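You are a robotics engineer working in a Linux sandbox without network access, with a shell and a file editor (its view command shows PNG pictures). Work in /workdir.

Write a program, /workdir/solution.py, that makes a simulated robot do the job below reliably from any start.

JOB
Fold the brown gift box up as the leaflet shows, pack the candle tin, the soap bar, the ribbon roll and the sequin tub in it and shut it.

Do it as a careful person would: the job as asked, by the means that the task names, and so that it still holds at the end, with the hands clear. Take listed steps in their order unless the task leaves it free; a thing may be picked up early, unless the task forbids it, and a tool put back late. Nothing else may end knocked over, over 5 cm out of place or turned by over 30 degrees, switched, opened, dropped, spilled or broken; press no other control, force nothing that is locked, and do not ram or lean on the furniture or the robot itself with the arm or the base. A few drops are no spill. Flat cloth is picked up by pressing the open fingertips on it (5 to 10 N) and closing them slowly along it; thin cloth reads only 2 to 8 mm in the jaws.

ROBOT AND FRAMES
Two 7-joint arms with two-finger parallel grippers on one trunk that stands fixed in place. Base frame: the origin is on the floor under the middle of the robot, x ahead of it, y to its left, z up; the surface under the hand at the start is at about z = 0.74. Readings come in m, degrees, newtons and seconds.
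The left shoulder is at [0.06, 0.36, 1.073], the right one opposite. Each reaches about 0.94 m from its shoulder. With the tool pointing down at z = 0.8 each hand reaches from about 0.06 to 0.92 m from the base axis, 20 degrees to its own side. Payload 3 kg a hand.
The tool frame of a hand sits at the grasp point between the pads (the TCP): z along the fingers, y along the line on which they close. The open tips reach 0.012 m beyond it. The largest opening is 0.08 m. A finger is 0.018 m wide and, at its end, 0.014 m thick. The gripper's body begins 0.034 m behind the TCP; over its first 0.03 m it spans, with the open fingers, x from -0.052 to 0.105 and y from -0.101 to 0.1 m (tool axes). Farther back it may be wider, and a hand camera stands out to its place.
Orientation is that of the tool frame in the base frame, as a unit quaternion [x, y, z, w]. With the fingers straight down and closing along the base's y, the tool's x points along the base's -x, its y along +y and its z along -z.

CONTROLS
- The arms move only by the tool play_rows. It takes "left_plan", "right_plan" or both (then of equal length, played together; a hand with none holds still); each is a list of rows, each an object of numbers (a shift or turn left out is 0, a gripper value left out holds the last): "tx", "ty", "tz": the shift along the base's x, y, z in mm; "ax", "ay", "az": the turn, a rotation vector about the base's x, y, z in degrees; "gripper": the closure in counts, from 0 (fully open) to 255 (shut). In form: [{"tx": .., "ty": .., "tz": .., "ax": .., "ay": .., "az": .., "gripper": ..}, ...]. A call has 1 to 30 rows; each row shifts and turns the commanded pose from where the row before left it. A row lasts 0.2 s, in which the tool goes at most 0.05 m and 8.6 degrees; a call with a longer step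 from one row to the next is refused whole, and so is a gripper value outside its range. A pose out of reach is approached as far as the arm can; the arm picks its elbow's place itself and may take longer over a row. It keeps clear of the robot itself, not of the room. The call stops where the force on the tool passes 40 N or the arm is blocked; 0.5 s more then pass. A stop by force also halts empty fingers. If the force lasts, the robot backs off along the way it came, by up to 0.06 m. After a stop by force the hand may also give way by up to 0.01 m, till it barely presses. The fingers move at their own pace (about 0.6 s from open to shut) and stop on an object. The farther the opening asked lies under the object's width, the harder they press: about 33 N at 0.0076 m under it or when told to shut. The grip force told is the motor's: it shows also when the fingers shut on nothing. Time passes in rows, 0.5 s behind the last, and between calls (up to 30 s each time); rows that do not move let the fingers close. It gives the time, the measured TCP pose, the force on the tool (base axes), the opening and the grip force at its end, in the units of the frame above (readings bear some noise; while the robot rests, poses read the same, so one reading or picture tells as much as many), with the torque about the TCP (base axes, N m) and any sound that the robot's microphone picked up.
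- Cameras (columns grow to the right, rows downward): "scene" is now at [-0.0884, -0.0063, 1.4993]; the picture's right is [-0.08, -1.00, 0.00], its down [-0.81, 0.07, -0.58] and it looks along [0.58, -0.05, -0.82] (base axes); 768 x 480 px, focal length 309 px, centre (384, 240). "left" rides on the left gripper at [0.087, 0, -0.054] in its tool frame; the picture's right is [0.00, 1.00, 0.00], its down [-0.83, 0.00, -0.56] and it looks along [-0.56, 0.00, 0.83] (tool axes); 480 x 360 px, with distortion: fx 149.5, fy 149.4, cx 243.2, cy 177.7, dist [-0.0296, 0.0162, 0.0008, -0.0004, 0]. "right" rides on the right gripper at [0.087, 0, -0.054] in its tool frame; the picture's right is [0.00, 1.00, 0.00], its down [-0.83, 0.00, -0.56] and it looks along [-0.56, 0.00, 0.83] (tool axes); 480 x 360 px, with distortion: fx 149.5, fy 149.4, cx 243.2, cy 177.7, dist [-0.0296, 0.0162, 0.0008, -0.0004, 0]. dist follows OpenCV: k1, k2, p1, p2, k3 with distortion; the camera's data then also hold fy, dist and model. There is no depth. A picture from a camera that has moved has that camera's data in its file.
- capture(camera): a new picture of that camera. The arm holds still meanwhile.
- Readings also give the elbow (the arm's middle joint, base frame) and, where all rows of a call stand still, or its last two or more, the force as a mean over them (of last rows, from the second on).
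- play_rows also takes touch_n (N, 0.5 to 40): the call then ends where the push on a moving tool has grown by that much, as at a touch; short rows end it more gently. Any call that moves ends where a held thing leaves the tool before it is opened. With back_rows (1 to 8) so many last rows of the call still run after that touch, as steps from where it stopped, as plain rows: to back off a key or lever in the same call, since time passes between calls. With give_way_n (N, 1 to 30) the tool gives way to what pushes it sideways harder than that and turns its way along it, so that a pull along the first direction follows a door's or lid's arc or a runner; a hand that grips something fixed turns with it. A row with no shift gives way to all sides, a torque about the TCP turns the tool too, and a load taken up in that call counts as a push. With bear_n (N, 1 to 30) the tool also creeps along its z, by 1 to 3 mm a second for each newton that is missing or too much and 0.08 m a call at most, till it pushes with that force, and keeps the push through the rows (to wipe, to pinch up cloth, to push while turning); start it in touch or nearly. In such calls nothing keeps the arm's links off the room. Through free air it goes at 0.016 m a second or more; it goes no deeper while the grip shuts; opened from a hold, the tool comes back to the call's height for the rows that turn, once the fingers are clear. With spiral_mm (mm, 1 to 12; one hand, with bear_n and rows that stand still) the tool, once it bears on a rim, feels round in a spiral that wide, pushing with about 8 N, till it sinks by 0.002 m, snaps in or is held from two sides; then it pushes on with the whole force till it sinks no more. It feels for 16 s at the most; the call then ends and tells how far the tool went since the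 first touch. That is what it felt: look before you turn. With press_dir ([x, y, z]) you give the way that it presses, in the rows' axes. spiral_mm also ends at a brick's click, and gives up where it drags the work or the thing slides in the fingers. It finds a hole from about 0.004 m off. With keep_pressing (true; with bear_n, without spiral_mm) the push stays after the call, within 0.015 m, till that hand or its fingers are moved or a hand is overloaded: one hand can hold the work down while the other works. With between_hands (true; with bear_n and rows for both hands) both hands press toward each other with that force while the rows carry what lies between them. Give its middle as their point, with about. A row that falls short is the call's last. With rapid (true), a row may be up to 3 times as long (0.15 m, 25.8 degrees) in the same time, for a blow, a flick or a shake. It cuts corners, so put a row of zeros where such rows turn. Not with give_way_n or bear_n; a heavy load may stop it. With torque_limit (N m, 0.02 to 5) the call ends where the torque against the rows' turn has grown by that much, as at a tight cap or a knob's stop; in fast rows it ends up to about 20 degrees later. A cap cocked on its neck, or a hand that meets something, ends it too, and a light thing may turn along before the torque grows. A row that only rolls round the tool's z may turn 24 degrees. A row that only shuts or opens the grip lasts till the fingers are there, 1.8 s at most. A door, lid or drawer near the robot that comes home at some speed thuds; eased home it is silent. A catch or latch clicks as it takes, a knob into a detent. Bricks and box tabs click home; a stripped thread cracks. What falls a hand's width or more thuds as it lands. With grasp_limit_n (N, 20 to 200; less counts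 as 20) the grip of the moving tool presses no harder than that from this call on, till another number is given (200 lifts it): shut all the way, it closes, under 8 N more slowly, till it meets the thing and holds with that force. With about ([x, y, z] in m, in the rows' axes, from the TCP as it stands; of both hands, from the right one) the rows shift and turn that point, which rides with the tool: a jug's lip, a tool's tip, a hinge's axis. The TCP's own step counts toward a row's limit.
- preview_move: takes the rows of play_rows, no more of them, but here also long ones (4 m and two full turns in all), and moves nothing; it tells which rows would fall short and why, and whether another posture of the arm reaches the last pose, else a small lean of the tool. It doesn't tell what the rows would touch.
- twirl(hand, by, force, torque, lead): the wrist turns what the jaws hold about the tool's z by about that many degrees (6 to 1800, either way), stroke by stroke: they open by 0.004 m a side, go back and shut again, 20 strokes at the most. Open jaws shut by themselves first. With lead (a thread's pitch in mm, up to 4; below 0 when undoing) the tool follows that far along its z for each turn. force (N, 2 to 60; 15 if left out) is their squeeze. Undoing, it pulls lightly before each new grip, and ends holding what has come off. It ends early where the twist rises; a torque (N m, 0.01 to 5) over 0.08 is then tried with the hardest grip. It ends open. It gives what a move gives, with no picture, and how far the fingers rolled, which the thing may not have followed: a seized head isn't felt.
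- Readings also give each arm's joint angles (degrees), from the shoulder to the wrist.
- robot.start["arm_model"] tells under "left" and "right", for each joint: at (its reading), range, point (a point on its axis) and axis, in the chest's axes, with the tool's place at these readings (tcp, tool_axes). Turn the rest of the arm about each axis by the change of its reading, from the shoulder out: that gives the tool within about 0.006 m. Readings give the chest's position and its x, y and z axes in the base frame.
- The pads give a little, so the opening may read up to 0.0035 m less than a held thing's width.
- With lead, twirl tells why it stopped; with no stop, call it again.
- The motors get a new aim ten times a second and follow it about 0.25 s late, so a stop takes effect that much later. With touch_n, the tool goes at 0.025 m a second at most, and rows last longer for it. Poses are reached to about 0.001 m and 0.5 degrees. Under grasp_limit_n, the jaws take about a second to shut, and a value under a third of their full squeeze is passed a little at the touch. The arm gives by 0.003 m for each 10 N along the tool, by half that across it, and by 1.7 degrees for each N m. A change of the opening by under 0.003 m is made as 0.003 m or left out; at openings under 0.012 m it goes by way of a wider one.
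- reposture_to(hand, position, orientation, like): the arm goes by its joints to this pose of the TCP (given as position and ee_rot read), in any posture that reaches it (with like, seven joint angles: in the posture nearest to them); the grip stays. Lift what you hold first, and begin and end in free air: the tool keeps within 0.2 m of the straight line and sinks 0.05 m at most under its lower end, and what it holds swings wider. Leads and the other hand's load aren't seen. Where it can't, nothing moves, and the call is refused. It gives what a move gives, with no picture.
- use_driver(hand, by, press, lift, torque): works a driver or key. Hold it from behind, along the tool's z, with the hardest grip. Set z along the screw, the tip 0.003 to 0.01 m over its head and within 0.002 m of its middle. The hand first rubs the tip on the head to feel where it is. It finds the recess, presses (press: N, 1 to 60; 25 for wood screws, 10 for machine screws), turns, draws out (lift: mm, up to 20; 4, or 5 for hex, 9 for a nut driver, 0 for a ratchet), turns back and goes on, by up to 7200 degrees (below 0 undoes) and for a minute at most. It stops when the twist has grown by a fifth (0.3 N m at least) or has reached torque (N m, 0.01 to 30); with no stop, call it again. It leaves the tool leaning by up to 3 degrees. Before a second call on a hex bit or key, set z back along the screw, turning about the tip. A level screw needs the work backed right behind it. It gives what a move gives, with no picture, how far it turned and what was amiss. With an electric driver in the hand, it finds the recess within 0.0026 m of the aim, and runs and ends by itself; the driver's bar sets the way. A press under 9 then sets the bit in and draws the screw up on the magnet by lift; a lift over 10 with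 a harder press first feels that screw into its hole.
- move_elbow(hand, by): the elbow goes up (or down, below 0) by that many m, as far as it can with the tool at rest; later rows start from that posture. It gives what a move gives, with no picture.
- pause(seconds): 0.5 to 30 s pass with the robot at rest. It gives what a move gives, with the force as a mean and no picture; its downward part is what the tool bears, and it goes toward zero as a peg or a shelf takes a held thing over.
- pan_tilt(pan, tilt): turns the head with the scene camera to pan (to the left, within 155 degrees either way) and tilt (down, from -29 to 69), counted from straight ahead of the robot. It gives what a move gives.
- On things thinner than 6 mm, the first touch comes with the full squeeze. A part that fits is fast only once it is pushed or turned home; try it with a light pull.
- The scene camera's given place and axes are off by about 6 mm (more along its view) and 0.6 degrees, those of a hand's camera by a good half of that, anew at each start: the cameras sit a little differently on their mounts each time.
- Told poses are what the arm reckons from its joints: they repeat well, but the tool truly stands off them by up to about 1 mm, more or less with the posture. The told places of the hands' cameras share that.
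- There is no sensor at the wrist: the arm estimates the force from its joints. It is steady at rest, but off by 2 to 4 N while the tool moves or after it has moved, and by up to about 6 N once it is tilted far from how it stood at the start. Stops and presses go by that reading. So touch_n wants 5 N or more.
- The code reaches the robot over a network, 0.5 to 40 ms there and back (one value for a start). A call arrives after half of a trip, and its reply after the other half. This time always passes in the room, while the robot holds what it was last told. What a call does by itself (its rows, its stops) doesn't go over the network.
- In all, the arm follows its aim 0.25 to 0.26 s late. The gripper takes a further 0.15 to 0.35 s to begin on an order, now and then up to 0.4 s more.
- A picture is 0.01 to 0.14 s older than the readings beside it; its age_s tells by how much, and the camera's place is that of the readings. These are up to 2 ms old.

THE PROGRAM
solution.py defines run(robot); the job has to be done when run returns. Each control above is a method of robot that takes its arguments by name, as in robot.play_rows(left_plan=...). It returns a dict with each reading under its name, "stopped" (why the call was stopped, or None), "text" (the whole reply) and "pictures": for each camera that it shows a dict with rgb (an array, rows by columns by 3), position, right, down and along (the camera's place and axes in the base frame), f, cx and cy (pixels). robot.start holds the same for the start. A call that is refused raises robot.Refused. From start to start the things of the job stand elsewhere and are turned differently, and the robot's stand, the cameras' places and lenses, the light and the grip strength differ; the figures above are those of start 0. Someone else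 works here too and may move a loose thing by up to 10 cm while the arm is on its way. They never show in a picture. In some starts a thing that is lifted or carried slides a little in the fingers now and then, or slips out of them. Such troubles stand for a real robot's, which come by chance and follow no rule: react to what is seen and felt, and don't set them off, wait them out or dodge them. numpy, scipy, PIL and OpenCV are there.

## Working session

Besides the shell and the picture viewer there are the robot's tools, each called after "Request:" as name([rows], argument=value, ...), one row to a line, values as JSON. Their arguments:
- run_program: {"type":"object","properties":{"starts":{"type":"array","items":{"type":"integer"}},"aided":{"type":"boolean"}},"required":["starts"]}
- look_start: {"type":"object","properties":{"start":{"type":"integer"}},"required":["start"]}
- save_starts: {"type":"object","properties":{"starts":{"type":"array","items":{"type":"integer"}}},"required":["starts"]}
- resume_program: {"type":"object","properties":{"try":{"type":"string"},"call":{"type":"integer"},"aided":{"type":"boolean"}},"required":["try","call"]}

Start 0 reads:
time: 0.0
left_position: [0.6111, 0.0416, 1.066]
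left_ee_rot: [-0.001, 1.0, 0.0, 0.001]
left_force: [0.0, 0.0, 0.0]
left_torque: [0.0, 0.0, 0.0]
left_gripper_width: 0.0799
left_grasp_force: 0.2
left_joint angles: [26.3, 15.6, 4.2, 98.7, -1.3, 65.7, 30.9]
left_elbow: [0.2051, 0.2821, 1.3552]
right_position: [0.4309, -0.3104, 1.0241]
right_ee_rot: [0.0, 1.0, 0.0, 0.0]
right_force: [0.0, 0.0, 0.0]
right_torque: [0.0, 0.0, 0.0]
right_gripper_width: 0.0799
right_grasp_force: 0.0
right_joint angles: [3.1, -27.5, 4.4, 153.7, 2.6, 53.8, 5.5]
right_elbow: [-0.013, -0.358, 1.3909]
chest position: [-0.0001, 0.0, 1.073]
chest axes: [[1.0, 0.0004, 0.0], [-0.0004, 1.0, 0.0], [0.0, 0.0, 1.0]]
head pan, tilt: [-4.8, 54.6]
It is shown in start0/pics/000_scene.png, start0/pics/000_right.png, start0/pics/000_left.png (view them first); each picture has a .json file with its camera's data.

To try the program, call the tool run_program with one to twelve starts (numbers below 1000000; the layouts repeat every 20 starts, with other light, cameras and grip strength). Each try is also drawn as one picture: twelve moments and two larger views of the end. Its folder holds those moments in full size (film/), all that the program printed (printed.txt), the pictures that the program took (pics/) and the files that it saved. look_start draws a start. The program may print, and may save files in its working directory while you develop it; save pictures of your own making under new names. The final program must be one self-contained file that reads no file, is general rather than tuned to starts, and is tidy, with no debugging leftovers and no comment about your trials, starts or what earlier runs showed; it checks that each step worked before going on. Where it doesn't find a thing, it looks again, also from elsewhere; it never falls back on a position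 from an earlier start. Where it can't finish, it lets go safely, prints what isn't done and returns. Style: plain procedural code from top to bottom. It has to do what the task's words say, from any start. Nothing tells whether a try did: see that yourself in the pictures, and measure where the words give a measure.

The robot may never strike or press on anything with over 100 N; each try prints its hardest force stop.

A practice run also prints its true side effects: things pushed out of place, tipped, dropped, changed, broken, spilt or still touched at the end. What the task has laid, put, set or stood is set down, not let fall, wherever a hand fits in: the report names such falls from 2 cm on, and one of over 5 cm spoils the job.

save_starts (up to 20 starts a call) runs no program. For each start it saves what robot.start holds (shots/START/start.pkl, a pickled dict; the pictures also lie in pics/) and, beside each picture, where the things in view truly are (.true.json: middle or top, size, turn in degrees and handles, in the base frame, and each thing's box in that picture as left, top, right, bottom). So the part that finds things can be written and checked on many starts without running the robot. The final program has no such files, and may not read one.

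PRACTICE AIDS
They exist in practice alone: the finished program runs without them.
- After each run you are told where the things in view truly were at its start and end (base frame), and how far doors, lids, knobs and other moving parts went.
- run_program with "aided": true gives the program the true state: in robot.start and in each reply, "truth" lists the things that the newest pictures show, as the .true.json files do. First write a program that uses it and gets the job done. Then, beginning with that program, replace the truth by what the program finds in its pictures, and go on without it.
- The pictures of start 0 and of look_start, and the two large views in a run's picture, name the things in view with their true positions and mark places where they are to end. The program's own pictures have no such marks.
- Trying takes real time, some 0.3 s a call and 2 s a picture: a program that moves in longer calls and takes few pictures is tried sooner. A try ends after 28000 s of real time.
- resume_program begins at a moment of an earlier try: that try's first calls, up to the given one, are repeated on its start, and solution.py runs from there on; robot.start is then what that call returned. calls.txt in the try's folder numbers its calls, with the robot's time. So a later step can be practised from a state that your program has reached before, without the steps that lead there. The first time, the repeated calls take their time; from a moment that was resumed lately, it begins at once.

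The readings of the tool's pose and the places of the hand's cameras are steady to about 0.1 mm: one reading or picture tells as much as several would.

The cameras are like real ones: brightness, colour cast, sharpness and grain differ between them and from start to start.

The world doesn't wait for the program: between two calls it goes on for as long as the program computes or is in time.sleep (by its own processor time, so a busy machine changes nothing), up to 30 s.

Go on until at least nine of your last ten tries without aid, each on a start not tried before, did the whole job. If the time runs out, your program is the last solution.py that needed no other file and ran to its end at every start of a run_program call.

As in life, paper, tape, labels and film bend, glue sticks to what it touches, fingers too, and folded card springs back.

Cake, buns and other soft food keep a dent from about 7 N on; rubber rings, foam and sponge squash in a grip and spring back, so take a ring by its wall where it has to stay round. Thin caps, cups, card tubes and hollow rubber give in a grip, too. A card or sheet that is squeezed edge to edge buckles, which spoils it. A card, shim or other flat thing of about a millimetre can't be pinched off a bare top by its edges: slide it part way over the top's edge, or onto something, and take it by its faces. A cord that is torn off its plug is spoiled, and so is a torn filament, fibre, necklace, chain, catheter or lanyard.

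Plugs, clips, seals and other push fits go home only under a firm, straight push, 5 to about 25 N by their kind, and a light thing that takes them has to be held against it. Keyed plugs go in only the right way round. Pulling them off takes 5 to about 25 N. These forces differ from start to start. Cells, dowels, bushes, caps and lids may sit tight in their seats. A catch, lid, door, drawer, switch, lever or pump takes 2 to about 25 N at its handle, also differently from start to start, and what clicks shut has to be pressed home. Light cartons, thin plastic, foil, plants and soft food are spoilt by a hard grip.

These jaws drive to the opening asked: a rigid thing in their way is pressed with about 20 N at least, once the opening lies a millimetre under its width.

```bash
cd /workdir && ls -laR . | head -50 && cat start0/pics/*.json && nproc && free -g && python3 -c "import cv2, scipy, numpy; print(cv2.__version__, scipy.__version__, numpy.__version__)"; pip list 2>/dev/null
```

```text
.:
total 16
drwxr-xr-x  4 agent agent 4096 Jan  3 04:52 .
drwxr-xr-x 22 root  root  4096 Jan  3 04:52 ..
drwxr-xr-x  2 agent agent 4096 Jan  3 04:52 pics
drwxr-xr-x  3 agent agent 4096 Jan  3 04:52 start0

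./pics:
total 8
drwxr-xr-x 2 agent agent 4096 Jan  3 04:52 .
drwxr-xr-x 4 agent agent 4096 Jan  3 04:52 ..

./start0:
total 12
drwxr-xr-x 3 agent agent 4096 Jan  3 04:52 .
drwxr-xr-x 4 agent agent 4096 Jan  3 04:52 ..
drwxr-xr-x 2 agent agent 4096 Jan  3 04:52 pics

./start0/pics:
total 968
drwxr-xr-x 2 agent agent   4096 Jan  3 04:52 .
drwxr-xr-x 3 agent agent   4096 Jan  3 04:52 ..
-rw-r--r-- 1 agent agent    273 Jan  1  1970 000_left.json
-rw-r--r-- 1 agent agent 261704 Jan  1  1970 000_left.png
-rw-r--r-- 1 agent agent    272 Jan  1  1970 000_right.json
-rw-r--r-- 1 agent agent 252992 Jan  1  1970 000_right.png
-rw-r--r-- 1 agent agent    198 Jan  1  1970 000_scene.json
-rw-r--r-- 1 agent agent 452712 Jan  1  1970 000_scene.png
{"position": [0.5249, 0.0422, 1.1183], "right": [-0.0013, 1.0, -0.0002], "down": [0.8264, 0.0012, 0.563], "along": [0.563, 0.0006, -0.8264], "f": 149.5, "cx": 243.2, "cy": 177.7, "fy": 149.4, "dist": [-0.0296, 0.0162, 0.0008, -0.0004, 0], "model": "radial", "age_s": 0.104}{"position": [0.3433, -0.3114, 1.0781], "right": [-0.0012, 1.0, 0.0], "down": [0.8269, 0.0009, 0.5623], "along": [0.5623, 0.0007, -0.8269], "f": 149.5, "cx": 243.2, "cy": 177.7, "fy": 149.4, "dist": [-0.0296, 0.0162, 0.0008, -0.0004, 0], "model": "radial", "age_s": 0.094}{"position": [-0.0884, -0.0063, 1.4993], "right": [-0.0829, -0.9966, 0.0], "down": [-0.8125, 0.0676, -0.579], "along": [0.577, -0.048, -0.8153], "f": 309.2, "cx": 384.0, "cy": 240.0, "age_s": 0.092}2
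               total        used        free      shared  buff/cache   available
Mem:               3           0           3           0           0           3
Swap:              0           0           0
4.12.0 1.16.1 2.3.5
```

View /workdir/start0/pics/000_scene.png

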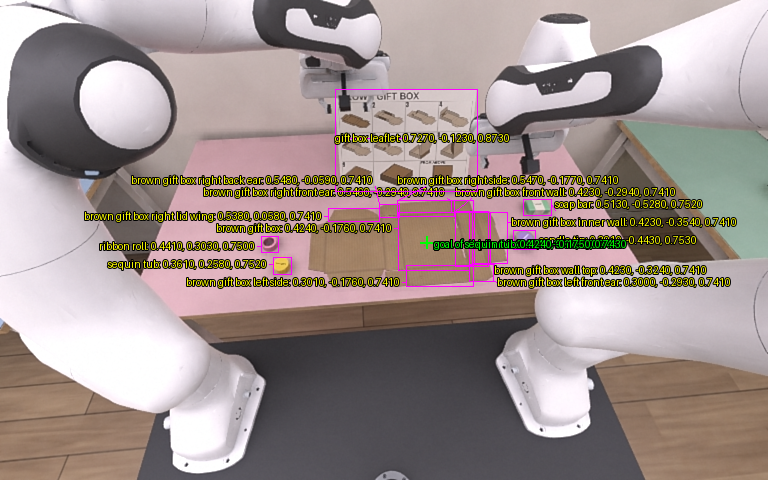

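View /workdir/start0/pics/000_right.png

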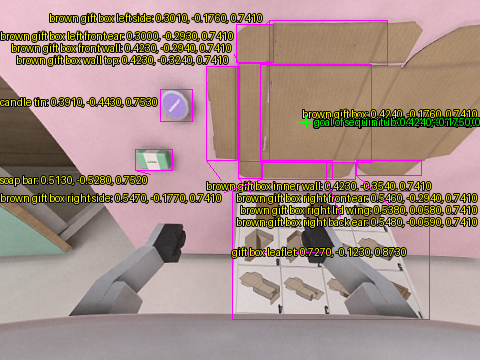

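View /workdir/start0/pics/000_left.png

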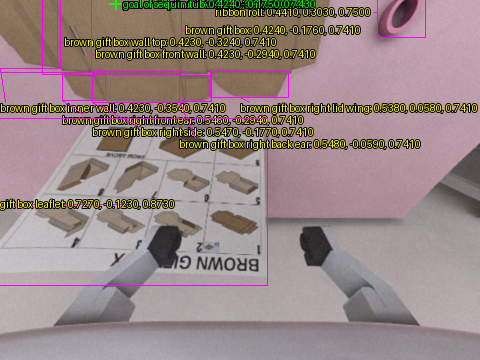

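Request:
save_starts(starts=[0,1,2,3,4,5,6,7,8,9,10,11,12,13,14,15,16,17,18,19])

```text
shots/0: start.pkl, pics/000_scene.true.json, pics/000_right.true.json, pics/000_left.true.json
shots/1: start.pkl, pics/000_scene.true.json, pics/000_right.true.json, pics/000_left.true.json
shots/2: start.pkl, pics/000_scene.true.json, pics/000_right.true.json, pics/000_left.true.json
shots/3: start.pkl, pics/000_scene.true.json, pics/000_right.true.json, pics/000_left.true.json
shots/4: start.pkl, pics/000_scene.true.json, pics/000_right.true.json, pics/000_left.true.json
shots/5: start.pkl, pics/000_scene.true.json, pics/000_right.true.json, pics/000_left.true.json
shots/6: start.pkl, pics/000_scene.true.json, pics/000_right.true.json, pics/000_left.true.json
shots/7: start.pkl, pics/000_scene.true.json, pics/000_right.true.json, pics/000_left.true.json
shots/8: start.pkl, pics/000_scene.true.json, pics/000_right.true.json, pics/000_left.true.json
shots/9: start.pkl, pics/000_scene.true.json, pics/000_right.true.json, pics/000_left.true.json
shots/10: start.pkl, pics/000_scene.true.json, pics/000_right.true.json, pics/000_left.true.json
shots/11: start.pkl, pics/000_scene.true.json, pics/000_right.true.json, pics/000_left.true.json
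shots/12: start.pkl, pics/000_scene.true.json, pics/000_right.true.json, pics/000_left.true.json
shots/13: start.pkl, pics/000_scene.true.json, pics/000_right.true.json, pics/000_left.true.json
shots/14: start.pkl, pics/000_scene.true.json, pics/000_right.true.json, pics/000_left.true.json
shots/15: start.pkl, pics/000_scene.true.json, pics/000_right.true.json, pics/000_left.true.json
shots/16: start.pkl, pics/000_scene.true.json, pics/000_right.true.json, pics/000_left.true.json
shots/17: start.pkl, pics/000_scene.true.json, pics/000_right.true.json, pics/000_left.true.json
shots/18: start.pkl, pics/000_scene.true.json, pics/000_right.true.json, pics/000_left.true.json
shots/19: start.pkl, pics/000_scene.true.json, pics/000_right.true.json, pics/000_left.true.json
```

```bash
cd /workdir && ls -R shots/0 && cat shots/0/pics/000_scene.true.json && python3 -c "
import pickle
d=pickle.load(open('shots/0/start.pkl','rb'))
for k,v in d.items():
    if k=='pictures':
        for c,p in v.items():
            print(c,{a:(b if a!='rgb' else b.shape) for a,b in p.items()})
    else: print(k,v)
"
```

```text
shots/0:
pics
start.pkl

shots/0/pics:
000_left.json
000_left.png
000_left.true.json
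000_right.json
000_right.png
000_right.true.json
000_scene.json
000_scene.png
000_scene.true.json
{"time_s": 0.0, "things": [{"name": "brown gift box", "centre": [0.424, -0.176, 0.741], "size": [0.193, 0.183, 0.003], "yaw": 0.0, "tilt": 0, "foot_top_z": [0.74, 0.743], "box": [398, 212, 469, 270]}, {"name": "candle tin", "centre": [0.391, -0.443, 0.753], "size": [0.054, 0.054, 0.026], "yaw": -52.0, "tilt": 0, "foot_top_z": [0.74, 0.766], "box": [513, 230, 535, 249]}, {"name": "brown gift box inside", "top": [0.424, -0.175, 0.743], "size": [0.166, 0.146], "yaw": 0.0}, {"name": "soap bar", "centre": [0.513, -0.528, 0.752], "size": [0.07, 0.044, 0.024], "yaw": -93.0, "tilt": 0, "foot_top_z": [0.74, 0.764], "box": [523, 199, 551, 215]}, {"name": "ribbon roll", "centre": [0.441, 0.303, 0.75], "size": [0.044, 0.044, 0.02], "yaw": -176.0, "tilt": 0, "foot_top_z": [0.74, 0.76], "box": [261, 236, 278, 252]}, {"name": "sequin tub", "centre": [0.361, 0.258, 0.752], "size": [0.044, 0.044, 0.025], "yaw": 78.0, "tilt": 0, "foot_top_z": [0.74, 0.765], "box": [273, 257, 291, 274]}, {"name": "brown gift box wall top", "centre": [0.423, -0.324, 0.741], "moves": "turns", "axis": [-1.0, 0.0, 0.0], "pivot": [0.423, -0.321, 0.741], "now": -0.0, "shut_open": [90.0, 0.0], "box": [472, 212, 490, 263]}, {"name": "brown gift box front wall", "centre": [0.423, -0.294, 0.741], "moves": "turns", "axis": [-1.0, 0.0, 0.0], "pivot": [0.423, -0.268, 0.741], "now": -0.0, "shut_open": [90.0, 0.0], "box": [455, 211, 488, 266]}, {"name": "brown gift box inner wall", "centre": [0.423, -0.354, 0.741], "handles": [[0.423, -0.372, 0.741]], "moves": "turns", "axis": [-1.0, 0.0, 0.0], "pivot": [0.423, -0.328, 0.741], "now": -0.0, "shut_open": [90.0, 0.0], "box": [474, 212, 507, 263]}, {"name": "brown gift box right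 front ear", "centre": [0.546, -0.294, 0.741], "handles": [[0.542, -0.317, 0.741]], "moves": "turns", "axis": [-1.0, 0.0, 0.0], "pivot": [0.547, -0.265, 0.741], "now": -0.0, "shut_open": [90.0, 0.0], "box": [451, 200, 473, 212]}, {"name": "brown gift box left front ear", "centre": [0.3, -0.293, 0.741], "handles": [[0.311, -0.316, 0.741]], "moves": "turns", "axis": [-1.0, 0.0, 0.0], "pivot": [0.3, -0.264, 0.741], "now": -0.0, "shut_open": [90.0, 0.0], "box": [469, 264, 493, 281]}, {"name": "gift box leaflet", "centre": [0.727, -0.123, 0.873], "size": [0.42, 0.193, 0.265], "yaw": -94.0, "tilt": 0, "foot_top_z": [0.74, 1.005], "box": [335, 89, 477, 191]}, {"name": "brown gift box right lid wing", "centre": [0.538, 0.058, 0.741], "handles": [[0.554, 0.07, 0.741]], "moves": "turns", "axis": [0.0, -1.0, 0.0], "pivot": [0.517, 0.055, 0.741], "now": 0.0, "shut_open": [90.0, 0.0], "box": [328, 208, 379, 221]}, {"name": "brown gift box right side", "centre": [0.547, -0.177, 0.741], "moves": "turns", "axis": [0.0, -1.0, 0.0], "pivot": [0.52, -0.177, 0.741], "now": 0.0, "shut_open": [90.0, 0.0], "box": [397, 200, 454, 216]}, {"name": "brown gift box left side", "centre": [0.301, -0.176, 0.741], "moves": "turns", "axis": [0.0, 1.0, 0.0], "pivot": [0.327, -0.176, 0.741], "now": 0.0, "shut_open": [90.0, 0.0], "box": [406, 265, 473, 286]}, {"name": "brown gift box right back ear", "centre": [0.548, -0.059, 0.741], "handles": [[0.543, -0.037, 0.741]], "moves": "turns", "axis": [1.0, 0.0, 0.0], "pivot": [0.548, -0.089, 0.741], "now": 0.0, "shut_open": [90.0, 0.0], "box": [379, 204, 399, 217]}]}stopped None
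text time: 0.0
left_position: [0.6111, 0.0416, 1.066]
left_ee_rot: [-0.001, 1.0, 0.0, 0.001]
left_force: [0.0, 0.0, 0.0]
left_torque: [0.0, 0.0, 0.0]
left_gripper_width: 0.0799
left_grasp_force: 0.2
left_joint angles: [26.3, 15.6, 4.2, 98.7, -1.3, 65.7, 30.9]
left_elbow: [0.2051, 0.2821, 1.3552]
right_position: [0.4309, -0.3104, 1.0241]
right_ee_rot: [0.0, 1.0, 0.0, 0.0]
right_force: [0.0, 0.0, 0.0]
right_torque: [0.0, 0.0, 0.0]
right_gripper_width: 0.0799
right_grasp_force: 0.0
right_joint angles: [3.1, -27.5, 4.4, 153.7, 2.6, 53.8, 5.5]
right_elbow: [-0.013, -0.358, 1.3909]
chest position: [-0.0001, 0.0, 1.073]
chest axes: [[1.0, 0.0004, 0.0], [-0.0004, 1.0, 0.0], [0.0, 0.0, 1.0]]
head pan, tilt: [-4.8, 54.6]
time 0.0
left_position [0.6111, 0.0416, 1.066]
left_ee_rot [-0.001, 1.0, 0.0, 0.001]
left_force [0.0, 0.0, 0.0]
left_torque [0.0, 0.0, 0.0]
left_gripper_width 0.0799
left_grasp_force 0.2
left_joint angles [26.3, 15.6, 4.2, 98.7, -1.3, 65.7, 30.9]
left_elbow [0.2051, 0.2821, 1.3552]
right_position [0.4309, -0.3104, 1.0241]
right_ee_rot [0.0, 1.0, 0.0, 0.0]
right_force [0.0, 0.0, 0.0]
right_torque [0.0, 0.0, 0.0]
right_gripper_width 0.0799
right_grasp_force 0.0
right_joint angles [3.1, -27.5, 4.4, 153.7, 2.6, 53.8, 5.5]
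right_elbow [-0.013, -0.358, 1.3909]
chest position [-0.0001, 0.0, 1.073]
chest axes [[1.0, 0.0004, 0.0], [-0.0004, 1.0, 0.0], [0.0, 0.0, 1.0]]
head pan, tilt [-4.8, 54.6]
scene {'position': array([-0.0884, -0.0063,  1.4993]), 'right': array([-0.0829, -0.9966,  0.    ]), 'down': array([-0.8125,  0.0676, -0.579 ]), 'along': array([ 0.577 , -0.048 , -0.8153]), 'f': 309.2, 'cx': 384.0, 'cy': 240.0, 'age_s': 0.092, 'rgb': (480, 768, 3)}
right {'position': array([ 0.3433, -0.3114,  1.0781]), 'right': array([-0.0012,  1.    ,  0.    ]), 'down': array([0.8269, 0.0009, 0.5623]), 'along': array([ 5.623e-01,  7.000e-04, -8.269e-01]), 'f': 149.5, 'cx': 243.2, 'cy': 177.7, 'fy': 149.4, 'dist': array([-0.0296,  0.0162,  0.0008, -0.0004,  0.    ]), 'model': 'radial', 'age_s': 0.094, 'rgb': (360, 480, 3)}
left {'position': array([0.5249, 0.0422, 1.1183]), 'right': array([-1.3e-03,  1.0e+00, -2.0e-04]), 'down': array([0.8264, 0.0012, 0.563 ]), 'along': array([ 5.630e-01,  6.000e-04, -8.264e-01]), 'f': 149.5, 'cx': 243.2, 'cy': 177.7, 'fy': 149.4, 'dist': array([-0.0296,  0.0162,  0.0008, -0.0004,  0.    ]), 'model': 'radial', 'age_s': 0.104, 'rgb': (360, 480, 3)}
arm_model {'left': {'at': [26.3, 15.63, 4.19, 98.65, -1.27, 65.7, 30.88], 'range': [[-164.0, 164.0], [-99.0, 99.0], [-164.0, 164.0], [6.0, 174.0], [-164.0, 164.0], [-33.0, 179.0], [-209.0, 119.0]], 'point': [[0.06, 0.36, 0.0], [0.06, 0.36, 0.0], [0.1363, 0.3223, 0.3043], [0.2047, 0.2818, 0.2822], [0.5353, 0.0864, 0.1997], [0.5353, 0.0864, 0.1997], [0.611, 0.0413, 0.0928]], 'axis': [[0.0, 0.0, -1.0], [0.443, 0.8965, 0.0], [-0.2415, 0.1193, -0.963], [0.5049, 0.8629, -0.0197], [-0.7829, 0.4675, 0.4105], [0.5129, 0.8585, 0.0005], [-0.0012, 0.0002, 1.0]], 'slides': [False, False, False, False, False, False, False], 'tcp': [0.6111, 0.0413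, -0.0072], 'tool_axes': [[-1.0, -0.0005, -0.0012], [-0.0005, 1.0, -0.0002], [0.0012, -0.0002, -1.0]]}, 'right': {'at': [3.12, -27.51, 4.45, 153.65, 2.55, 53.81, 5.54], 'range': [[-164.0, 164.0], [-99.0, 99.0], [-164.0, 164.0], [6.0, 174.0], [-164.0, 164.0], [-33.0, 179.0], [-209.0, 119.0]], 'point': [[0.06, -0.36, 0.0], [0.06, -0.36, 0.0], [-0.0858, -0.3679, 0.2803], [-0.0133, -0.3576, 0.3183], [0.3433, -0.3192, 0.1581], [0.3433, -0.3192, 0.1581], [0.4309, -0.3106, 0.0511]], 'axis': [[0.0, 0.0, 1.0], [-0.0544, 0.9985, 0.0], [-0.4613, -0.0251, 0.8869], [-0.123, 0.9918, -0.0358], [0.8033, 0.0783, -0.5904], [-0.0969, 0.9953, 0.0001], [0.0002, 0.0001, -1.0]], 'slides': [False, False, False, False, False, False, False], 'tcp': [0.4309, -0.3106, -0.0489], 'tool_axes': [[-1.0, -0.0003, -0.0002], [-0.0003, 1.0, 0.0001], [0.0002, 0.0001, -1.0]]}}
```

```bash
cd /workdir && python3 -c "
import json,pickle
for s in range(20):
    T={}
    for c in ['scene','left','right']:
        for t in json.load(open(f'shots/{s}/pics/000_{c}.true.json'))['things']: T[t['name']]=t
    d=pickle.load(open(f'shots/{s}/start.pkl','rb'))
    print('---',s,d['left_position'],d['right_position'],d['head pan, tilt'],d['chest position'],d['chest axes'][0])
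    for n,t in T.items():
        if 'size' in t: print('  ',n,t.get('centre',t.get('top')),t['size'],t['yaw'],t.get('foot_top_z'))
"
python3 -c "
from PIL import Image
W=Image.new('RGB',(4*480,5*300))
for s in range(20):
    im=Image.open(f'/workdir/shots/{s}/pics/000_scene.png').crop((144,40,624,340))
    W.paste(im,((s%4)*480,(s//4)*300))
W.save('/workdir/pics/all.png')
"
```

```text
--- 0 [0.6111, 0.0416, 1.066] [0.4309, -0.3104, 1.0241] [-4.8, 54.6] [-0.0001, 0.0, 1.073] [1.0, 0.0004, 0.0]
   brown gift box [0.424, -0.176, 0.741] [0.193, 0.183, 0.003] 0.0 [0.74, 0.743]
   candle tin [0.391, -0.443, 0.753] [0.054, 0.054, 0.026] -52.0 [0.74, 0.766]
   brown gift box inside [0.424, -0.175, 0.743] [0.166, 0.146] 0.0 None
   soap bar [0.513, -0.528, 0.752] [0.07, 0.044, 0.024] -93.0 [0.74, 0.764]
   ribbon roll [0.441, 0.303, 0.75] [0.044, 0.044, 0.02] -176.0 [0.74, 0.76]
   sequin tub [0.361, 0.258, 0.752] [0.044, 0.044, 0.025] 78.0 [0.74, 0.765]
   gift box leaflet [0.727, -0.123, 0.873] [0.42, 0.193, 0.265] -94.0 [0.74, 1.005]
--- 1 [0.5361, 0.2963, 0.985] [0.6865, -0.1118, 1.0782] [9.3, 47.9] [-0.0, 0.0, 1.0731] [1.0, 0.0, 0.0]
   brown gift box [0.529, 0.07, 0.741] [0.193, 0.183, 0.003] 15.0 [0.74, 0.743]
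   candle tin [0.473, -0.189, 0.753] [0.054, 0.054, 0.026] 94.0 [0.74, 0.766]
   brown gift box inside [0.528, 0.072, 0.743] [0.166, 0.146] 15.0 None
   soap bar [0.637, -0.334, 0.752] [0.07, 0.044, 0.024] 155.0 [0.74, 0.764]
   ribbon roll [0.723, 0.492, 0.75] [0.044, 0.044, 0.02] 40.0 [0.74, 0.76]
   sequin tub [0.443, 0.503, 0.752] [0.044, 0.044, 0.025] 44.0 [0.74, 0.765]
   gift box leaflet [0.834, 0.061, 0.873] [0.42, 0.193, 0.265] -87.0 [0.74, 1.005]
--- 2 [0.59, 0.3124, 0.9863] [0.4933, -0.2329, 1.0] [-4.9, 50.5] [0.0, -0.0, 1.073] [1.0, 0.0004, 0.0]
   brown gift box [0.493, 0.062, 0.741] [0.193, 0.183, 0.003] 149.0 [0.74, 0.743]
   candle tin [0.646, -0.44, 0.753] [0.054, 0.054, 0.026] 39.0 [0.74, 0.766]
   brown gift box inside [0.493, 0.06, 0.743] [0.166, 0.146] 149.0 None
   soap bar [0.425, -0.457, 0.752] [0.07, 0.044, 0.024] -109.0 [0.74, 0.764]
   ribbon roll [0.559, 0.32, 0.75] [0.044, 0.044, 0.02] -39.0 [0.74, 0.76]
   sequin tub [0.451, 0.365, 0.752] [0.044, 0.044, 0.025] 15.0 [0.74, 0.765]
--- 3 [0.5897, 0.1023, 1.0486] [0.4632, -0.2945, 1.0329] [-2.7, 53.5] [-0.0, -0.0001, 1.0728] [1.0, 0.0004, 0.0]
   brown gift box [0.538, -0.103, 0.741] [0.193, 0.183, 0.003] 10.0 [0.74, 0.743]
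   candle tin [0.487, -0.379, 0.753] [0.054, 0.054, 0.026] 166.0 [0.74, 0.766]
   brown gift box inside [0.538, -0.102, 0.743] [0.166, 0.146] 10.0 None
   soap bar [0.622, -0.403, 0.752] [0.07, 0.044, 0.024] 83.0 [0.74, 0.764]
   ribbon roll [0.357, 0.384, 0.75] [0.044, 0.044, 0.02] -165.0 [0.74, 0.76]
   sequin tub [0.349, 0.255, 0.752] [0.044, 0.044, 0.025] 162.0 [0.74, 0.765]
   gift box leaflet [0.805, -0.041, 0.873] [0.42, 0.193, 0.265] -85.0 [0.74, 1.005]
--- 4 [0.6011, 0.3041, 1.074] [0.6401, -0.2298, 1.0154] [4.8, 53.5] [0.0001, 0.0001, 1.0729] [1.0, 0.0004, 0.0]
   brown gift box [0.457, 0.024, 0.741] [0.193, 0.183, 0.003] -7.0 [0.74, 0.743]
   candle tin [0.36, -0.366, 0.753] [0.054, 0.054, 0.026] -93.0 [0.74, 0.766]
   brown gift box inside [0.457, 0.025, 0.743] [0.166, 0.146] -7.0 None
   soap bar [0.527, -0.313, 0.752] [0.07, 0.044, 0.024] 30.0 [0.74, 0.764]
   ribbon roll [0.61, 0.442, 0.75] [0.044, 0.044, 0.02] 130.0 [0.74, 0.76]
   sequin tub [0.311, 0.468, 0.752] [0.044, 0.044, 0.025] -167.0 [0.74, 0.765]
   gift box leaflet [0.731, -0.039, 0.873] [0.42, 0.193, 0.265] -95.0 [0.74, 1.005]
--- 5 [0.6186, 0.2569, 1.0054] [0.5994, -0.2096, 1.0605] [0.5, 46.8] [0.0, 0.0, 1.0731] [1.0, 0.0004, 0.0]
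   brown gift box [0.616, 0.009, 0.741] [0.193, 0.183, 0.003] 7.0 [0.74, 0.743]
   candle tin [0.636, -0.414, 0.753] [0.054, 0.054, 0.026] -136.0 [0.74, 0.766]
   brown gift box inside [0.616, 0.011, 0.743] [0.166, 0.146] 7.0 None
   soap bar [0.65, -0.314, 0.752] [0.07, 0.044, 0.024] 157.0 [0.74, 0.764]
   ribbon roll [0.729, 0.383, 0.75] [0.044, 0.044, 0.02] 144.0 [0.74, 0.76]
   sequin tub [0.744, 0.465, 0.752] [0.044, 0.044, 0.025] 106.0 [0.74, 0.765]
--- 6 [0.5223, 0.2823, 1.0008] [0.653, -0.2285, 1.0132] [2.6, 53.2] [0.0, 0.0001, 1.073] [1.0, 0.0004, 0.0]
   brown gift box [0.439, -0.048, 0.741] [0.193, 0.183, 0.003] 28.0 [0.74, 0.743]
   candle tin [0.451, -0.389, 0.753] [0.054, 0.054, 0.026] 109.0 [0.74, 0.766]
   brown gift box inside [0.438, -0.047, 0.743] [0.166, 0.146] 28.0 None
   soap bar [0.68, -0.324, 0.752] [0.07, 0.044, 0.024] -53.0 [0.74, 0.764]
   ribbon roll [0.312, 0.397, 0.75] [0.044, 0.044, 0.02] -170.0 [0.74, 0.76]
   sequin tub [0.445, 0.475, 0.752] [0.044, 0.044, 0.025] -172.0 [0.74, 0.765]
   gift box leaflet [0.778, 0.034, 0.873] [0.42, 0.193, 0.265] -76.0 [0.74, 1.005]
--- 7 [0.5458, 0.2026, 1.0811] [0.5243, -0.2532, 1.0074] [-3.3, 46.8] [-0.0002, -0.0, 1.0729] [1.0, 0.0004, 0.0]
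   brown gift box [0.684, -0.043, 0.741] [0.193, 0.183, 0.003] -17.0 [0.74, 0.743]
   candle tin [0.677, -0.326, 0.753] [0.054, 0.054, 0.026] 0.0 [0.74, 0.766]
   brown gift box inside [0.685, -0.041, 0.743] [0.166, 0.146] -17.0 None
   soap bar [0.706, -0.418, 0.752] [0.07, 0.044, 0.024] -162.0 [0.74, 0.764]
   ribbon roll [0.677, 0.436, 0.75] [0.044, 0.044, 0.02] 160.0 [0.74, 0.76]
   sequin tub [0.639, 0.35, 0.752] [0.044, 0.044, 0.025] 156.0 [0.74, 0.765]
--- 8 [0.5135, 0.205, 1.0475] [0.5358, -0.343, 1.0467] [-4.0, 48.8] [0.0002, 0.0001, 1.0732] [1.0, 0.0004, 0.0]
   brown gift box [0.542, -0.087, 0.741] [0.193, 0.183, 0.003] -1.0 [0.74, 0.743]
   candle tin [0.615, -0.406, 0.753] [0.054, 0.054, 0.026] -20.0 [0.74, 0.766]
   brown gift box inside [0.542, -0.085, 0.743] [0.166, 0.146] -1.0 None
   soap bar [0.544, -0.508, 0.752] [0.07, 0.044, 0.024] -123.0 [0.74, 0.764]
   ribbon roll [0.587, 0.372, 0.75] [0.044, 0.044, 0.02] 12.0 [0.74, 0.76]
   sequin tub [0.688, 0.34, 0.752] [0.044, 0.044, 0.025] -95.0 [0.74, 0.765]
--- 9 [0.6674, 0.1387, 0.9746] [0.5291, -0.3235, 0.9887] [-1.1, 52.3] [-0.0, -0.0002, 1.073] [1.0, 0.0, 0.0]
   brown gift box [0.554, -0.064, 0.741] [0.193, 0.183, 0.003] 167.0 [0.74, 0.743]
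   candle tin [0.618, -0.514, 0.753] [0.054, 0.054, 0.026] -13.0 [0.74, 0.766]
   brown gift box inside [0.554, -0.065, 0.743] [0.166, 0.146] 167.0 None
   soap bar [0.401, -0.49, 0.752] [0.07, 0.044, 0.024] 167.0 [0.74, 0.764]
   ribbon roll [0.372, 0.218, 0.75] [0.044, 0.044, 0.02] 139.0 [0.74, 0.76]
   sequin tub [0.422, 0.382, 0.752] [0.044, 0.044, 0.025] -159.0 [0.74, 0.765]
--- 10 [0.4706, 0.2107, 1.0075] [0.5661, -0.2423, 1.0711] [-0.7, 49.9] [-0.0002, -0.0, 1.0731] [1.0, 0.0004, 0.0]
   brown gift box [0.498, -0.01, 0.741] [0.193, 0.183, 0.003] -150.0 [0.74, 0.743]
   candle tin [0.531, -0.422, 0.753] [0.054, 0.054, 0.026] -120.0 [0.74, 0.766]
   brown gift box inside [0.499, -0.011, 0.743] [0.166, 0.146] -150.0 None
   soap bar [0.773, -0.256, 0.752] [0.07, 0.044, 0.024] -167.0 [0.74, 0.764]
   ribbon roll [0.511, 0.392, 0.75] [0.044, 0.044, 0.02] 64.0 [0.74, 0.76]
   sequin tub [0.388, 0.271, 0.752] [0.044, 0.044, 0.025] 15.0 [0.74, 0.765]
--- 11 [0.5619, 0.1244, 1.0174] [0.5725, -0.3206, 1.0032] [-9.3, 49.4] [-0.0, -0.0001, 1.073] [1.0, 0.0004, 0.0]
   brown gift box [0.521, -0.112, 0.741] [0.193, 0.183, 0.003] 32.0 [0.74, 0.743]
   candle tin [0.46, -0.518, 0.753] [0.054, 0.054, 0.026] 157.0 [0.74, 0.766]
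   brown gift box inside [0.52, -0.11, 0.743] [0.166, 0.146] 32.0 None
   soap bar [0.676, -0.455, 0.752] [0.07, 0.044, 0.024] 164.0 [0.74, 0.764]
   ribbon roll [0.44, 0.31, 0.75] [0.044, 0.044, 0.02] -109.0 [0.74, 0.76]
   sequin tub [0.671, 0.215, 0.752] [0.044, 0.044, 0.025] 10.0 [0.74, 0.765]
--- 12 [0.5171, 0.1573, 1.0149] [0.561, -0.3228, 1.0809] [0.6, 50.6] [-0.0001, -0.0001, 1.0728] [1.0, 0.0, 0.0]
   brown gift box [0.476, -0.074, 0.741] [0.193, 0.183, 0.003] -4.0 [0.74, 0.743]
   candle tin [0.444, -0.346, 0.753] [0.054, 0.054, 0.026] -82.0 [0.74, 0.766]
   brown gift box inside [0.476, -0.072, 0.743] [0.166, 0.146] -4.0 None
   soap bar [0.678, -0.381, 0.752] [0.07, 0.044, 0.024] -56.0 [0.74, 0.764]
   ribbon roll [0.645, 0.291, 0.75] [0.044, 0.044, 0.02] -101.0 [0.74, 0.76]
   sequin tub [0.54, 0.365, 0.752] [0.044, 0.044, 0.025] -84.0 [0.74, 0.765]
--- 13 [0.5662, 0.1552, 1.0295] [0.6068, -0.2499, 1.0076] [-6.6, 49.7] [0.0002, -0.0001, 1.0732] [1.0, 0.0004, 0.0]
   brown gift box [0.539, -0.04, 0.741] [0.193, 0.183, 0.003] -16.0 [0.74, 0.743]
   candle tin [0.602, -0.44, 0.753] [0.054, 0.054, 0.026] -171.0 [0.74, 0.766]
   brown gift box inside [0.54, -0.039, 0.743] [0.166, 0.146] -16.0 None
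   soap bar [0.711, -0.321, 0.752] [0.07, 0.044, 0.024] -165.0 [0.74, 0.764]
   ribbon roll [0.621, 0.365, 0.75] [0.044, 0.044, 0.02] -38.0 [0.74, 0.76]
   sequin tub [0.488, 0.364, 0.752] [0.044, 0.044, 0.025] -28.0 [0.74, 0.765]
--- 14 [0.4647, 0.232, 1.0739] [0.5134, -0.1805, 1.061] [2.8, 45.4] [-0.0001, 0.0001, 1.073] [1.0, 0.0, 0.0]
   brown gift box [0.644, 0.04, 0.741] [0.193, 0.183, 0.003] 28.0 [0.74, 0.743]
   candle tin [0.842, -0.303, 0.753] [0.054, 0.054, 0.026] -137.0 [0.74, 0.766]
   brown gift box inside [0.643, 0.042, 0.743] [0.166, 0.146] 28.0 None
   soap bar [0.64, -0.457, 0.752] [0.07, 0.044, 0.024] -13.0 [0.74, 0.764]
   ribbon roll [0.597, 0.483, 0.75] [0.044, 0.044, 0.02] -75.0 [0.74, 0.76]
   sequin tub [0.722, 0.418, 0.752] [0.044, 0.044, 0.025] -93.0 [0.74, 0.765]
--- 15 [0.4651, 0.2641, 0.9774] [0.5579, -0.1851, 1.0193] [-1.7, 48.8] [-0.0, 0.0, 1.0732] [1.0, 0.0004, 0.0]
   brown gift box [0.592, 0.023, 0.741] [0.193, 0.183, 0.003] 28.0 [0.74, 0.743]
   candle tin [0.535, -0.355, 0.753] [0.054, 0.054, 0.026] 95.0 [0.74, 0.766]
   brown gift box inside [0.591, 0.024, 0.743] [0.166, 0.146] 28.0 None
   soap bar [0.479, -0.461, 0.752] [0.07, 0.044, 0.024] -60.0 [0.74, 0.764]
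   ribbon roll [0.491, 0.47, 0.75] [0.044, 0.044, 0.02] 45.0 [0.74, 0.76]
   sequin tub [0.61, 0.449, 0.752] [0.044, 0.044, 0.025] 40.0 [0.74, 0.765]
--- 16 [0.5795, 0.2557, 1.0064] [0.5642, -0.2405, 1.0253] [2.4, 52.0] [-0.0001, -0.0, 1.0728] [1.0, 0.0004, 0.0]
   brown gift box [0.43, 0.018, 0.741] [0.193, 0.183, 0.003] -8.0 [0.74, 0.743]
   candle tin [0.398, -0.3, 0.753] [0.054, 0.054, 0.026] 26.0 [0.74, 0.766]
   brown gift box inside [0.43, 0.02, 0.743] [0.166, 0.146] -8.0 None
   soap bar [0.557, -0.331, 0.752] [0.07, 0.044, 0.024] -33.0 [0.74, 0.764]
   ribbon roll [0.389, 0.457, 0.75] [0.044, 0.044, 0.02] 162.0 [0.74, 0.76]
   sequin tub [0.675, 0.334, 0.752] [0.044, 0.044, 0.025] 119.0 [0.74, 0.765]
   gift box leaflet [0.793, -0.103, 0.873] [0.42, 0.193, 0.265] -90.0 [0.74, 1.005]
--- 17 [0.5786, 0.2803, 0.9995] [0.6689, -0.1874, 1.0802] [5.1, 54.9] [0.0, 0.0, 1.073] [1.0, 0.0004, 0.0]
   brown gift box [0.442, 0.016, 0.741] [0.193, 0.183, 0.003] -3.0 [0.74, 0.743]
   candle tin [0.344, -0.355, 0.753] [0.054, 0.054, 0.026] 4.0 [0.74, 0.766]
   brown gift box inside [0.442, 0.018, 0.743] [0.166, 0.146] -3.0 None
   soap bar [0.635, -0.272, 0.752] [0.07, 0.044, 0.024] 105.0 [0.74, 0.764]
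   ribbon roll [0.364, 0.415, 0.75] [0.044, 0.044, 0.02] 76.0 [0.74, 0.76]
   sequin tub [0.593, 0.411, 0.752] [0.044, 0.044, 0.025] 85.0 [0.74, 0.765]
   gift box leaflet [0.747, 0.095, 0.873] [0.42, 0.193, 0.265] -80.0 [0.74, 1.005]
--- 18 [0.5049, 0.1467, 0.9881] [0.5761, -0.269, 1.01] [0.3, 48.4] [-0.0, -0.0, 1.0729] [1.0, 0.0004, 0.0]
   brown gift box [0.538, -0.035, 0.741] [0.193, 0.183, 0.003] 20.0 [0.74, 0.743]
   candle tin [0.772, -0.462, 0.753] [0.054, 0.054, 0.026] 0.0 [0.74, 0.766]
   brown gift box inside [0.537, -0.034, 0.743] [0.166, 0.146] 20.0 None
   soap bar [0.738, -0.354, 0.752] [0.07, 0.044, 0.024] 68.0 [0.74, 0.764]
   ribbon roll [0.465, 0.41, 0.75] [0.044, 0.044, 0.02] -40.0 [0.74, 0.76]
   sequin tub [0.57, 0.419, 0.752] [0.044, 0.044, 0.025] 123.0 [0.74, 0.765]
--- 19 [0.5482, 0.1685, 0.9759] [0.5278, -0.18, 1.0129] [-2.4, 48.1] [0.0002, 0.0002, 1.073] [1.0, 0.0004, 0.0]
   brown gift box [0.618, -0.026, 0.741] [0.193, 0.183, 0.003] -28.0 [0.74, 0.743]
   candle tin [0.463, -0.405, 0.753] [0.054, 0.054, 0.026] 126.0 [0.74, 0.766]
   brown gift box inside [0.618, -0.024, 0.743] [0.166, 0.146] -28.0 None
   soap bar [0.581, -0.332, 0.752] [0.07, 0.044, 0.024] 134.0 [0.74, 0.764]
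   ribbon roll [0.462, 0.328, 0.75] [0.044, 0.044, 0.02] -126.0 [0.74, 0.76]
   sequin tub [0.709, 0.371, 0.752] [0.044, 0.044, 0.025] -111.0 [0.74, 0.765]
```

View /workdir/pics/all.png

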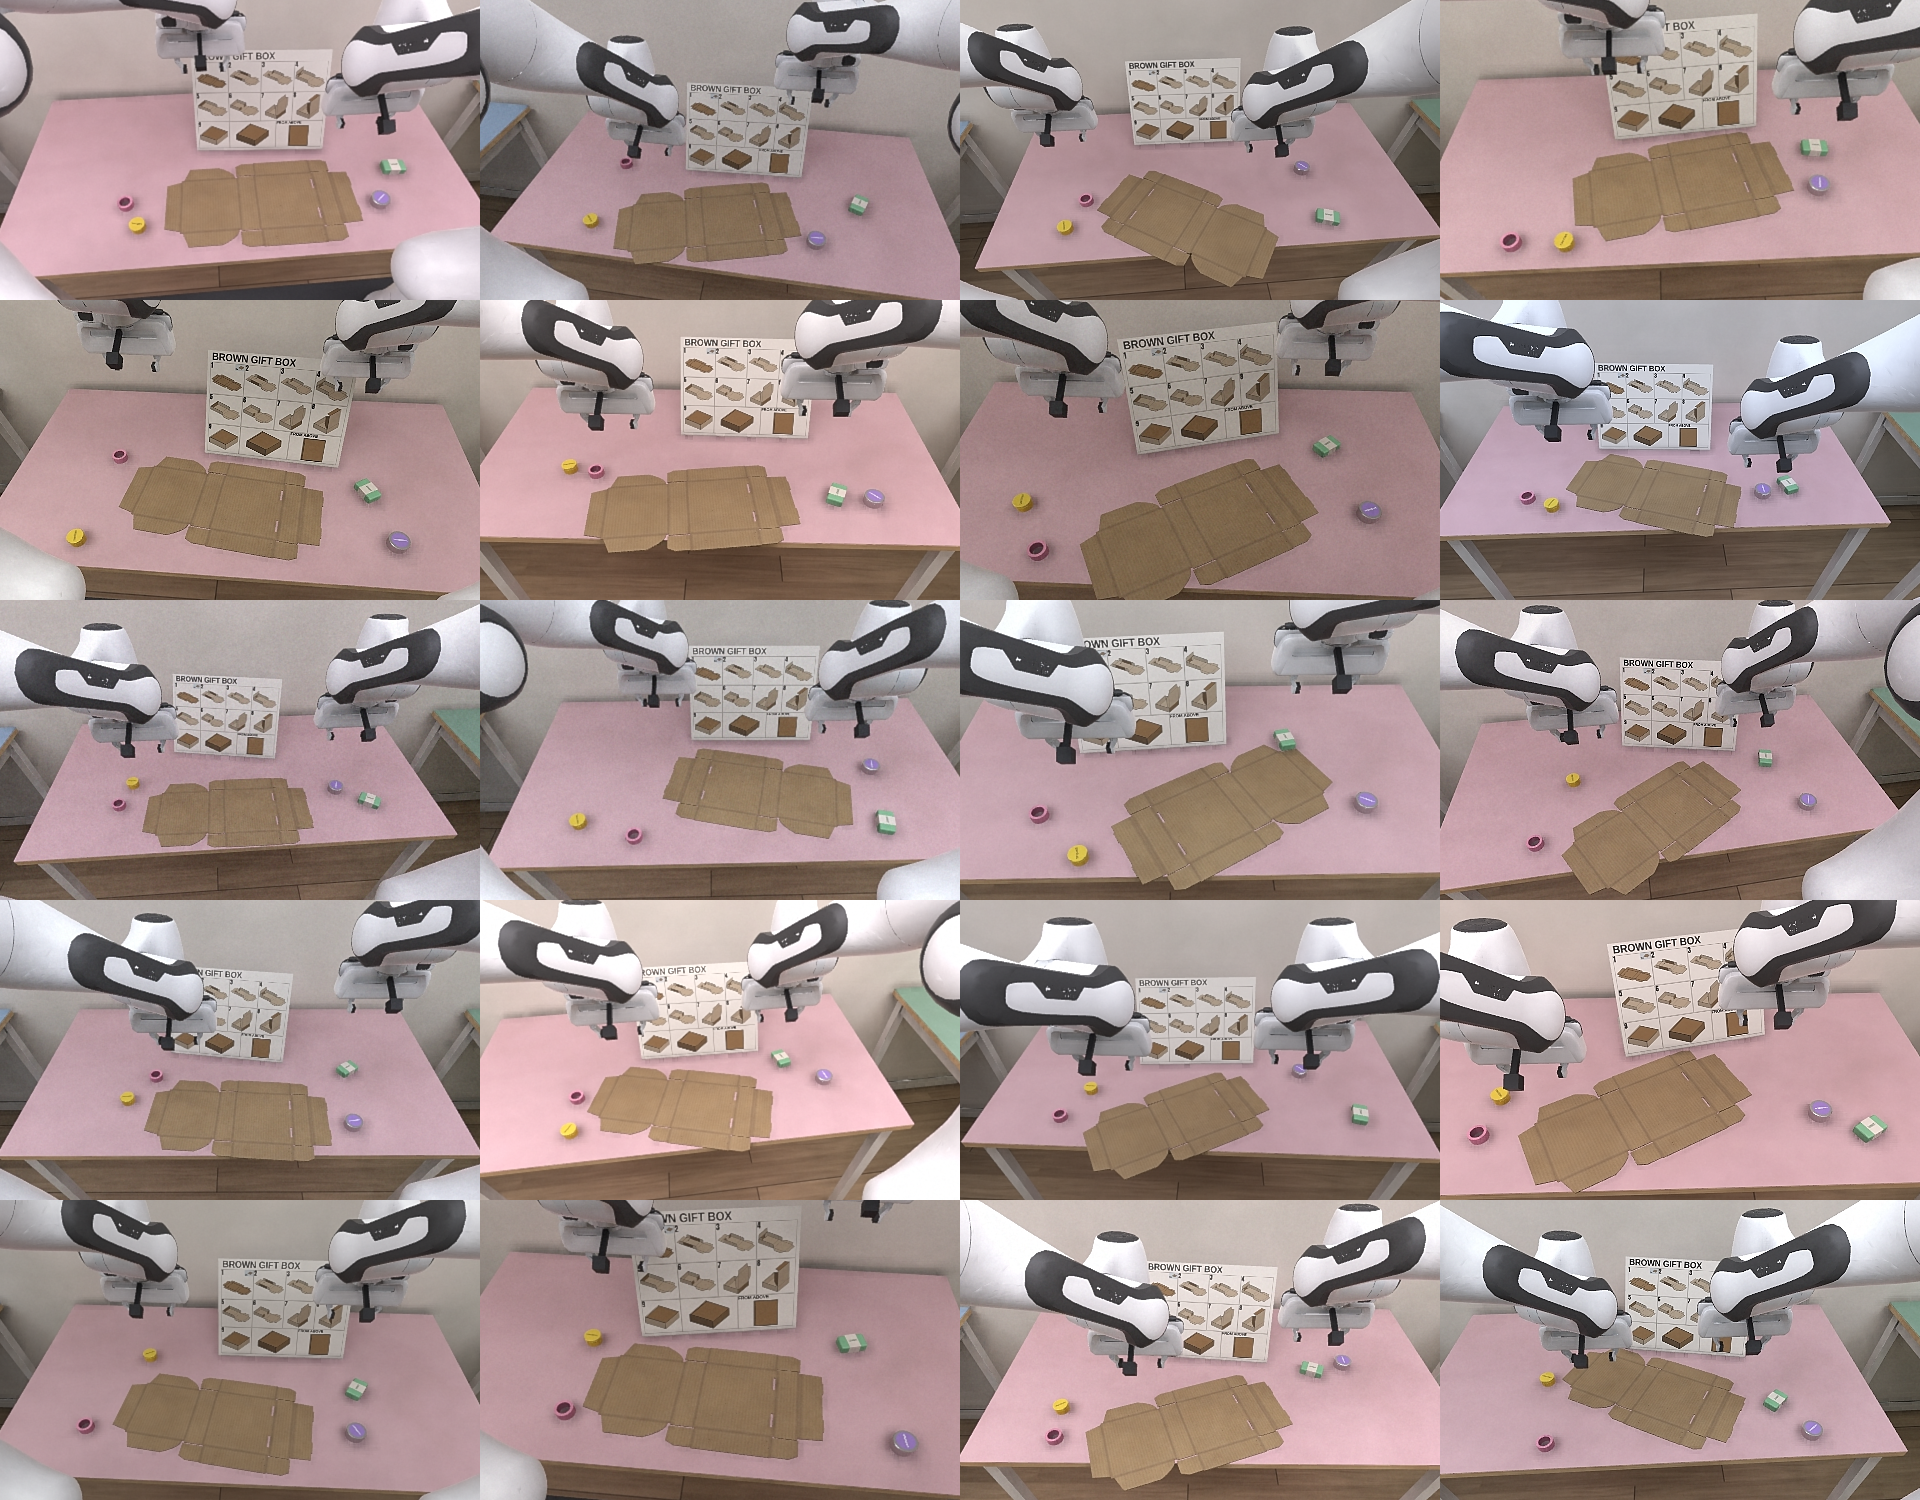

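```bash
mkdir -p /workdir/dev && cd /workdir && cat > dev/lib0.py <<'EOF'
import json, math, pickle
import numpy as np
import cv2
from scipy.spatial.transform import Rotation as Rot
S = {}
def note(r):
    S['r'] = r
    return r
def pose(h):
    r = S['r']
    return np.array(r[h+'_position']), Rot.from_quat(r[h+'_ee_rot']).as_matrix()
def rows_to(p0, R0, p1, R1, g=None, step=0.045, turn=8.0):
    rv = Rot.from_matrix(R1 @ R0.T).as_rotvec(degrees=True)
    n = max(1, int(math.ceil(max(np.linalg.norm(p1-p0)/step, np.linalg.norm(rv)/turn))))
    d = (p1-p0)*1000/n
    row = dict(tx=d[0], ty=d[1], tz=d[2], ax=rv[0]/n, ay=rv[1]/n, az=rv[2]/n)
    row = {k: float(v) for k, v in row.items()}
    if g is not None: row['gripper'] = g
    return [dict(row) for _ in range(n)]
def goto(robot, h, p, R, g=None, step=0.045, turn=8.0, **kw):
    p0, R0 = pose(h)
    rows = rows_to(p0, R0, np.array(p, float), R, g, step, turn)
    for i in range(0, len(rows), 30):
        r = note(robot.play_rows(**{h+'_plan': rows[i:i+30]}, **kw))
        if r['stopped']:
            print('STOP', r['stopped']); break
    return r
def frame(z, y):
    z = np.array(z, float); z /= np.linalg.norm(z)
    y = np.array(y, float); y -= z*(y@z); y /= np.linalg.norm(y)
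    return np.column_stack([np.cross(y, z), y, z])
EOF
cat dev/lib0.py > solution.py; cat >> solution.py <<'EOF'
def run(robot):
    note(robot.start)
    print([k for k in robot.start])
    T = {t['name']: t for t in robot.start['truth']}
    goto(robot, 'left', [0.45, 0.45, 1.1], frame([0,0,-1],[0,1,0]))
    print(S['r']['text']); print([k for k in S['r']], list(S['r'].get('pictures',{})))
    c = np.array([0.727, -0.123, 0.873])
    # camera looks 20 deg below level
    a = math.radians(20+34)
    R = frame([math.cos(a), 0, -math.sin(a)], [0,1,0])
    R = Rot.from_euler('z', -4, degrees=True).as_matrix() @ R
    for dz, dx in ((0.99, 0.575), (0.92, 0.56)):
      for dy in (-0.14, -0.05, 0.05, 0.14):
        cam = np.array([dx+dy*0.07, -0.115+dy, dz])
        p = cam - R @ np.array([0.087, 0, -0.054])
        goto(robot, 'right', p, R)
        r = robot.capture(camera='right')
    print(r['text'])
    goto(robot, 'right', [0.45, -0.45, 1.1], frame([0,0,-1],[0,1,0]))
    r = robot.capture(camera='scene')
    for t in r['truth']: print(t)
    R = frame([-math.sin(0.59),0,-math.cos(0.59)],[0,1,0])
    for x, y, z in ((0.424,-0.30,0.93),(0.424,-0.17,0.93),(0.424,-0.05,0.93),(0.424,0.1,0.93)):
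        p = np.array([x,y,z]) - R @ np.array([0.087, 0, -0.054])
        goto(robot, 'right', p, R)
        r = robot.capture(camera='right')
        for t in r['truth']: T[t['name']] = t
    for t in T.values(): print(t)
    goto(robot, 'right', p, R, g=255)
    print(S['r']['text'])
    r = robot.capture(camera='right')
EOF
```

```text
(no output)
```

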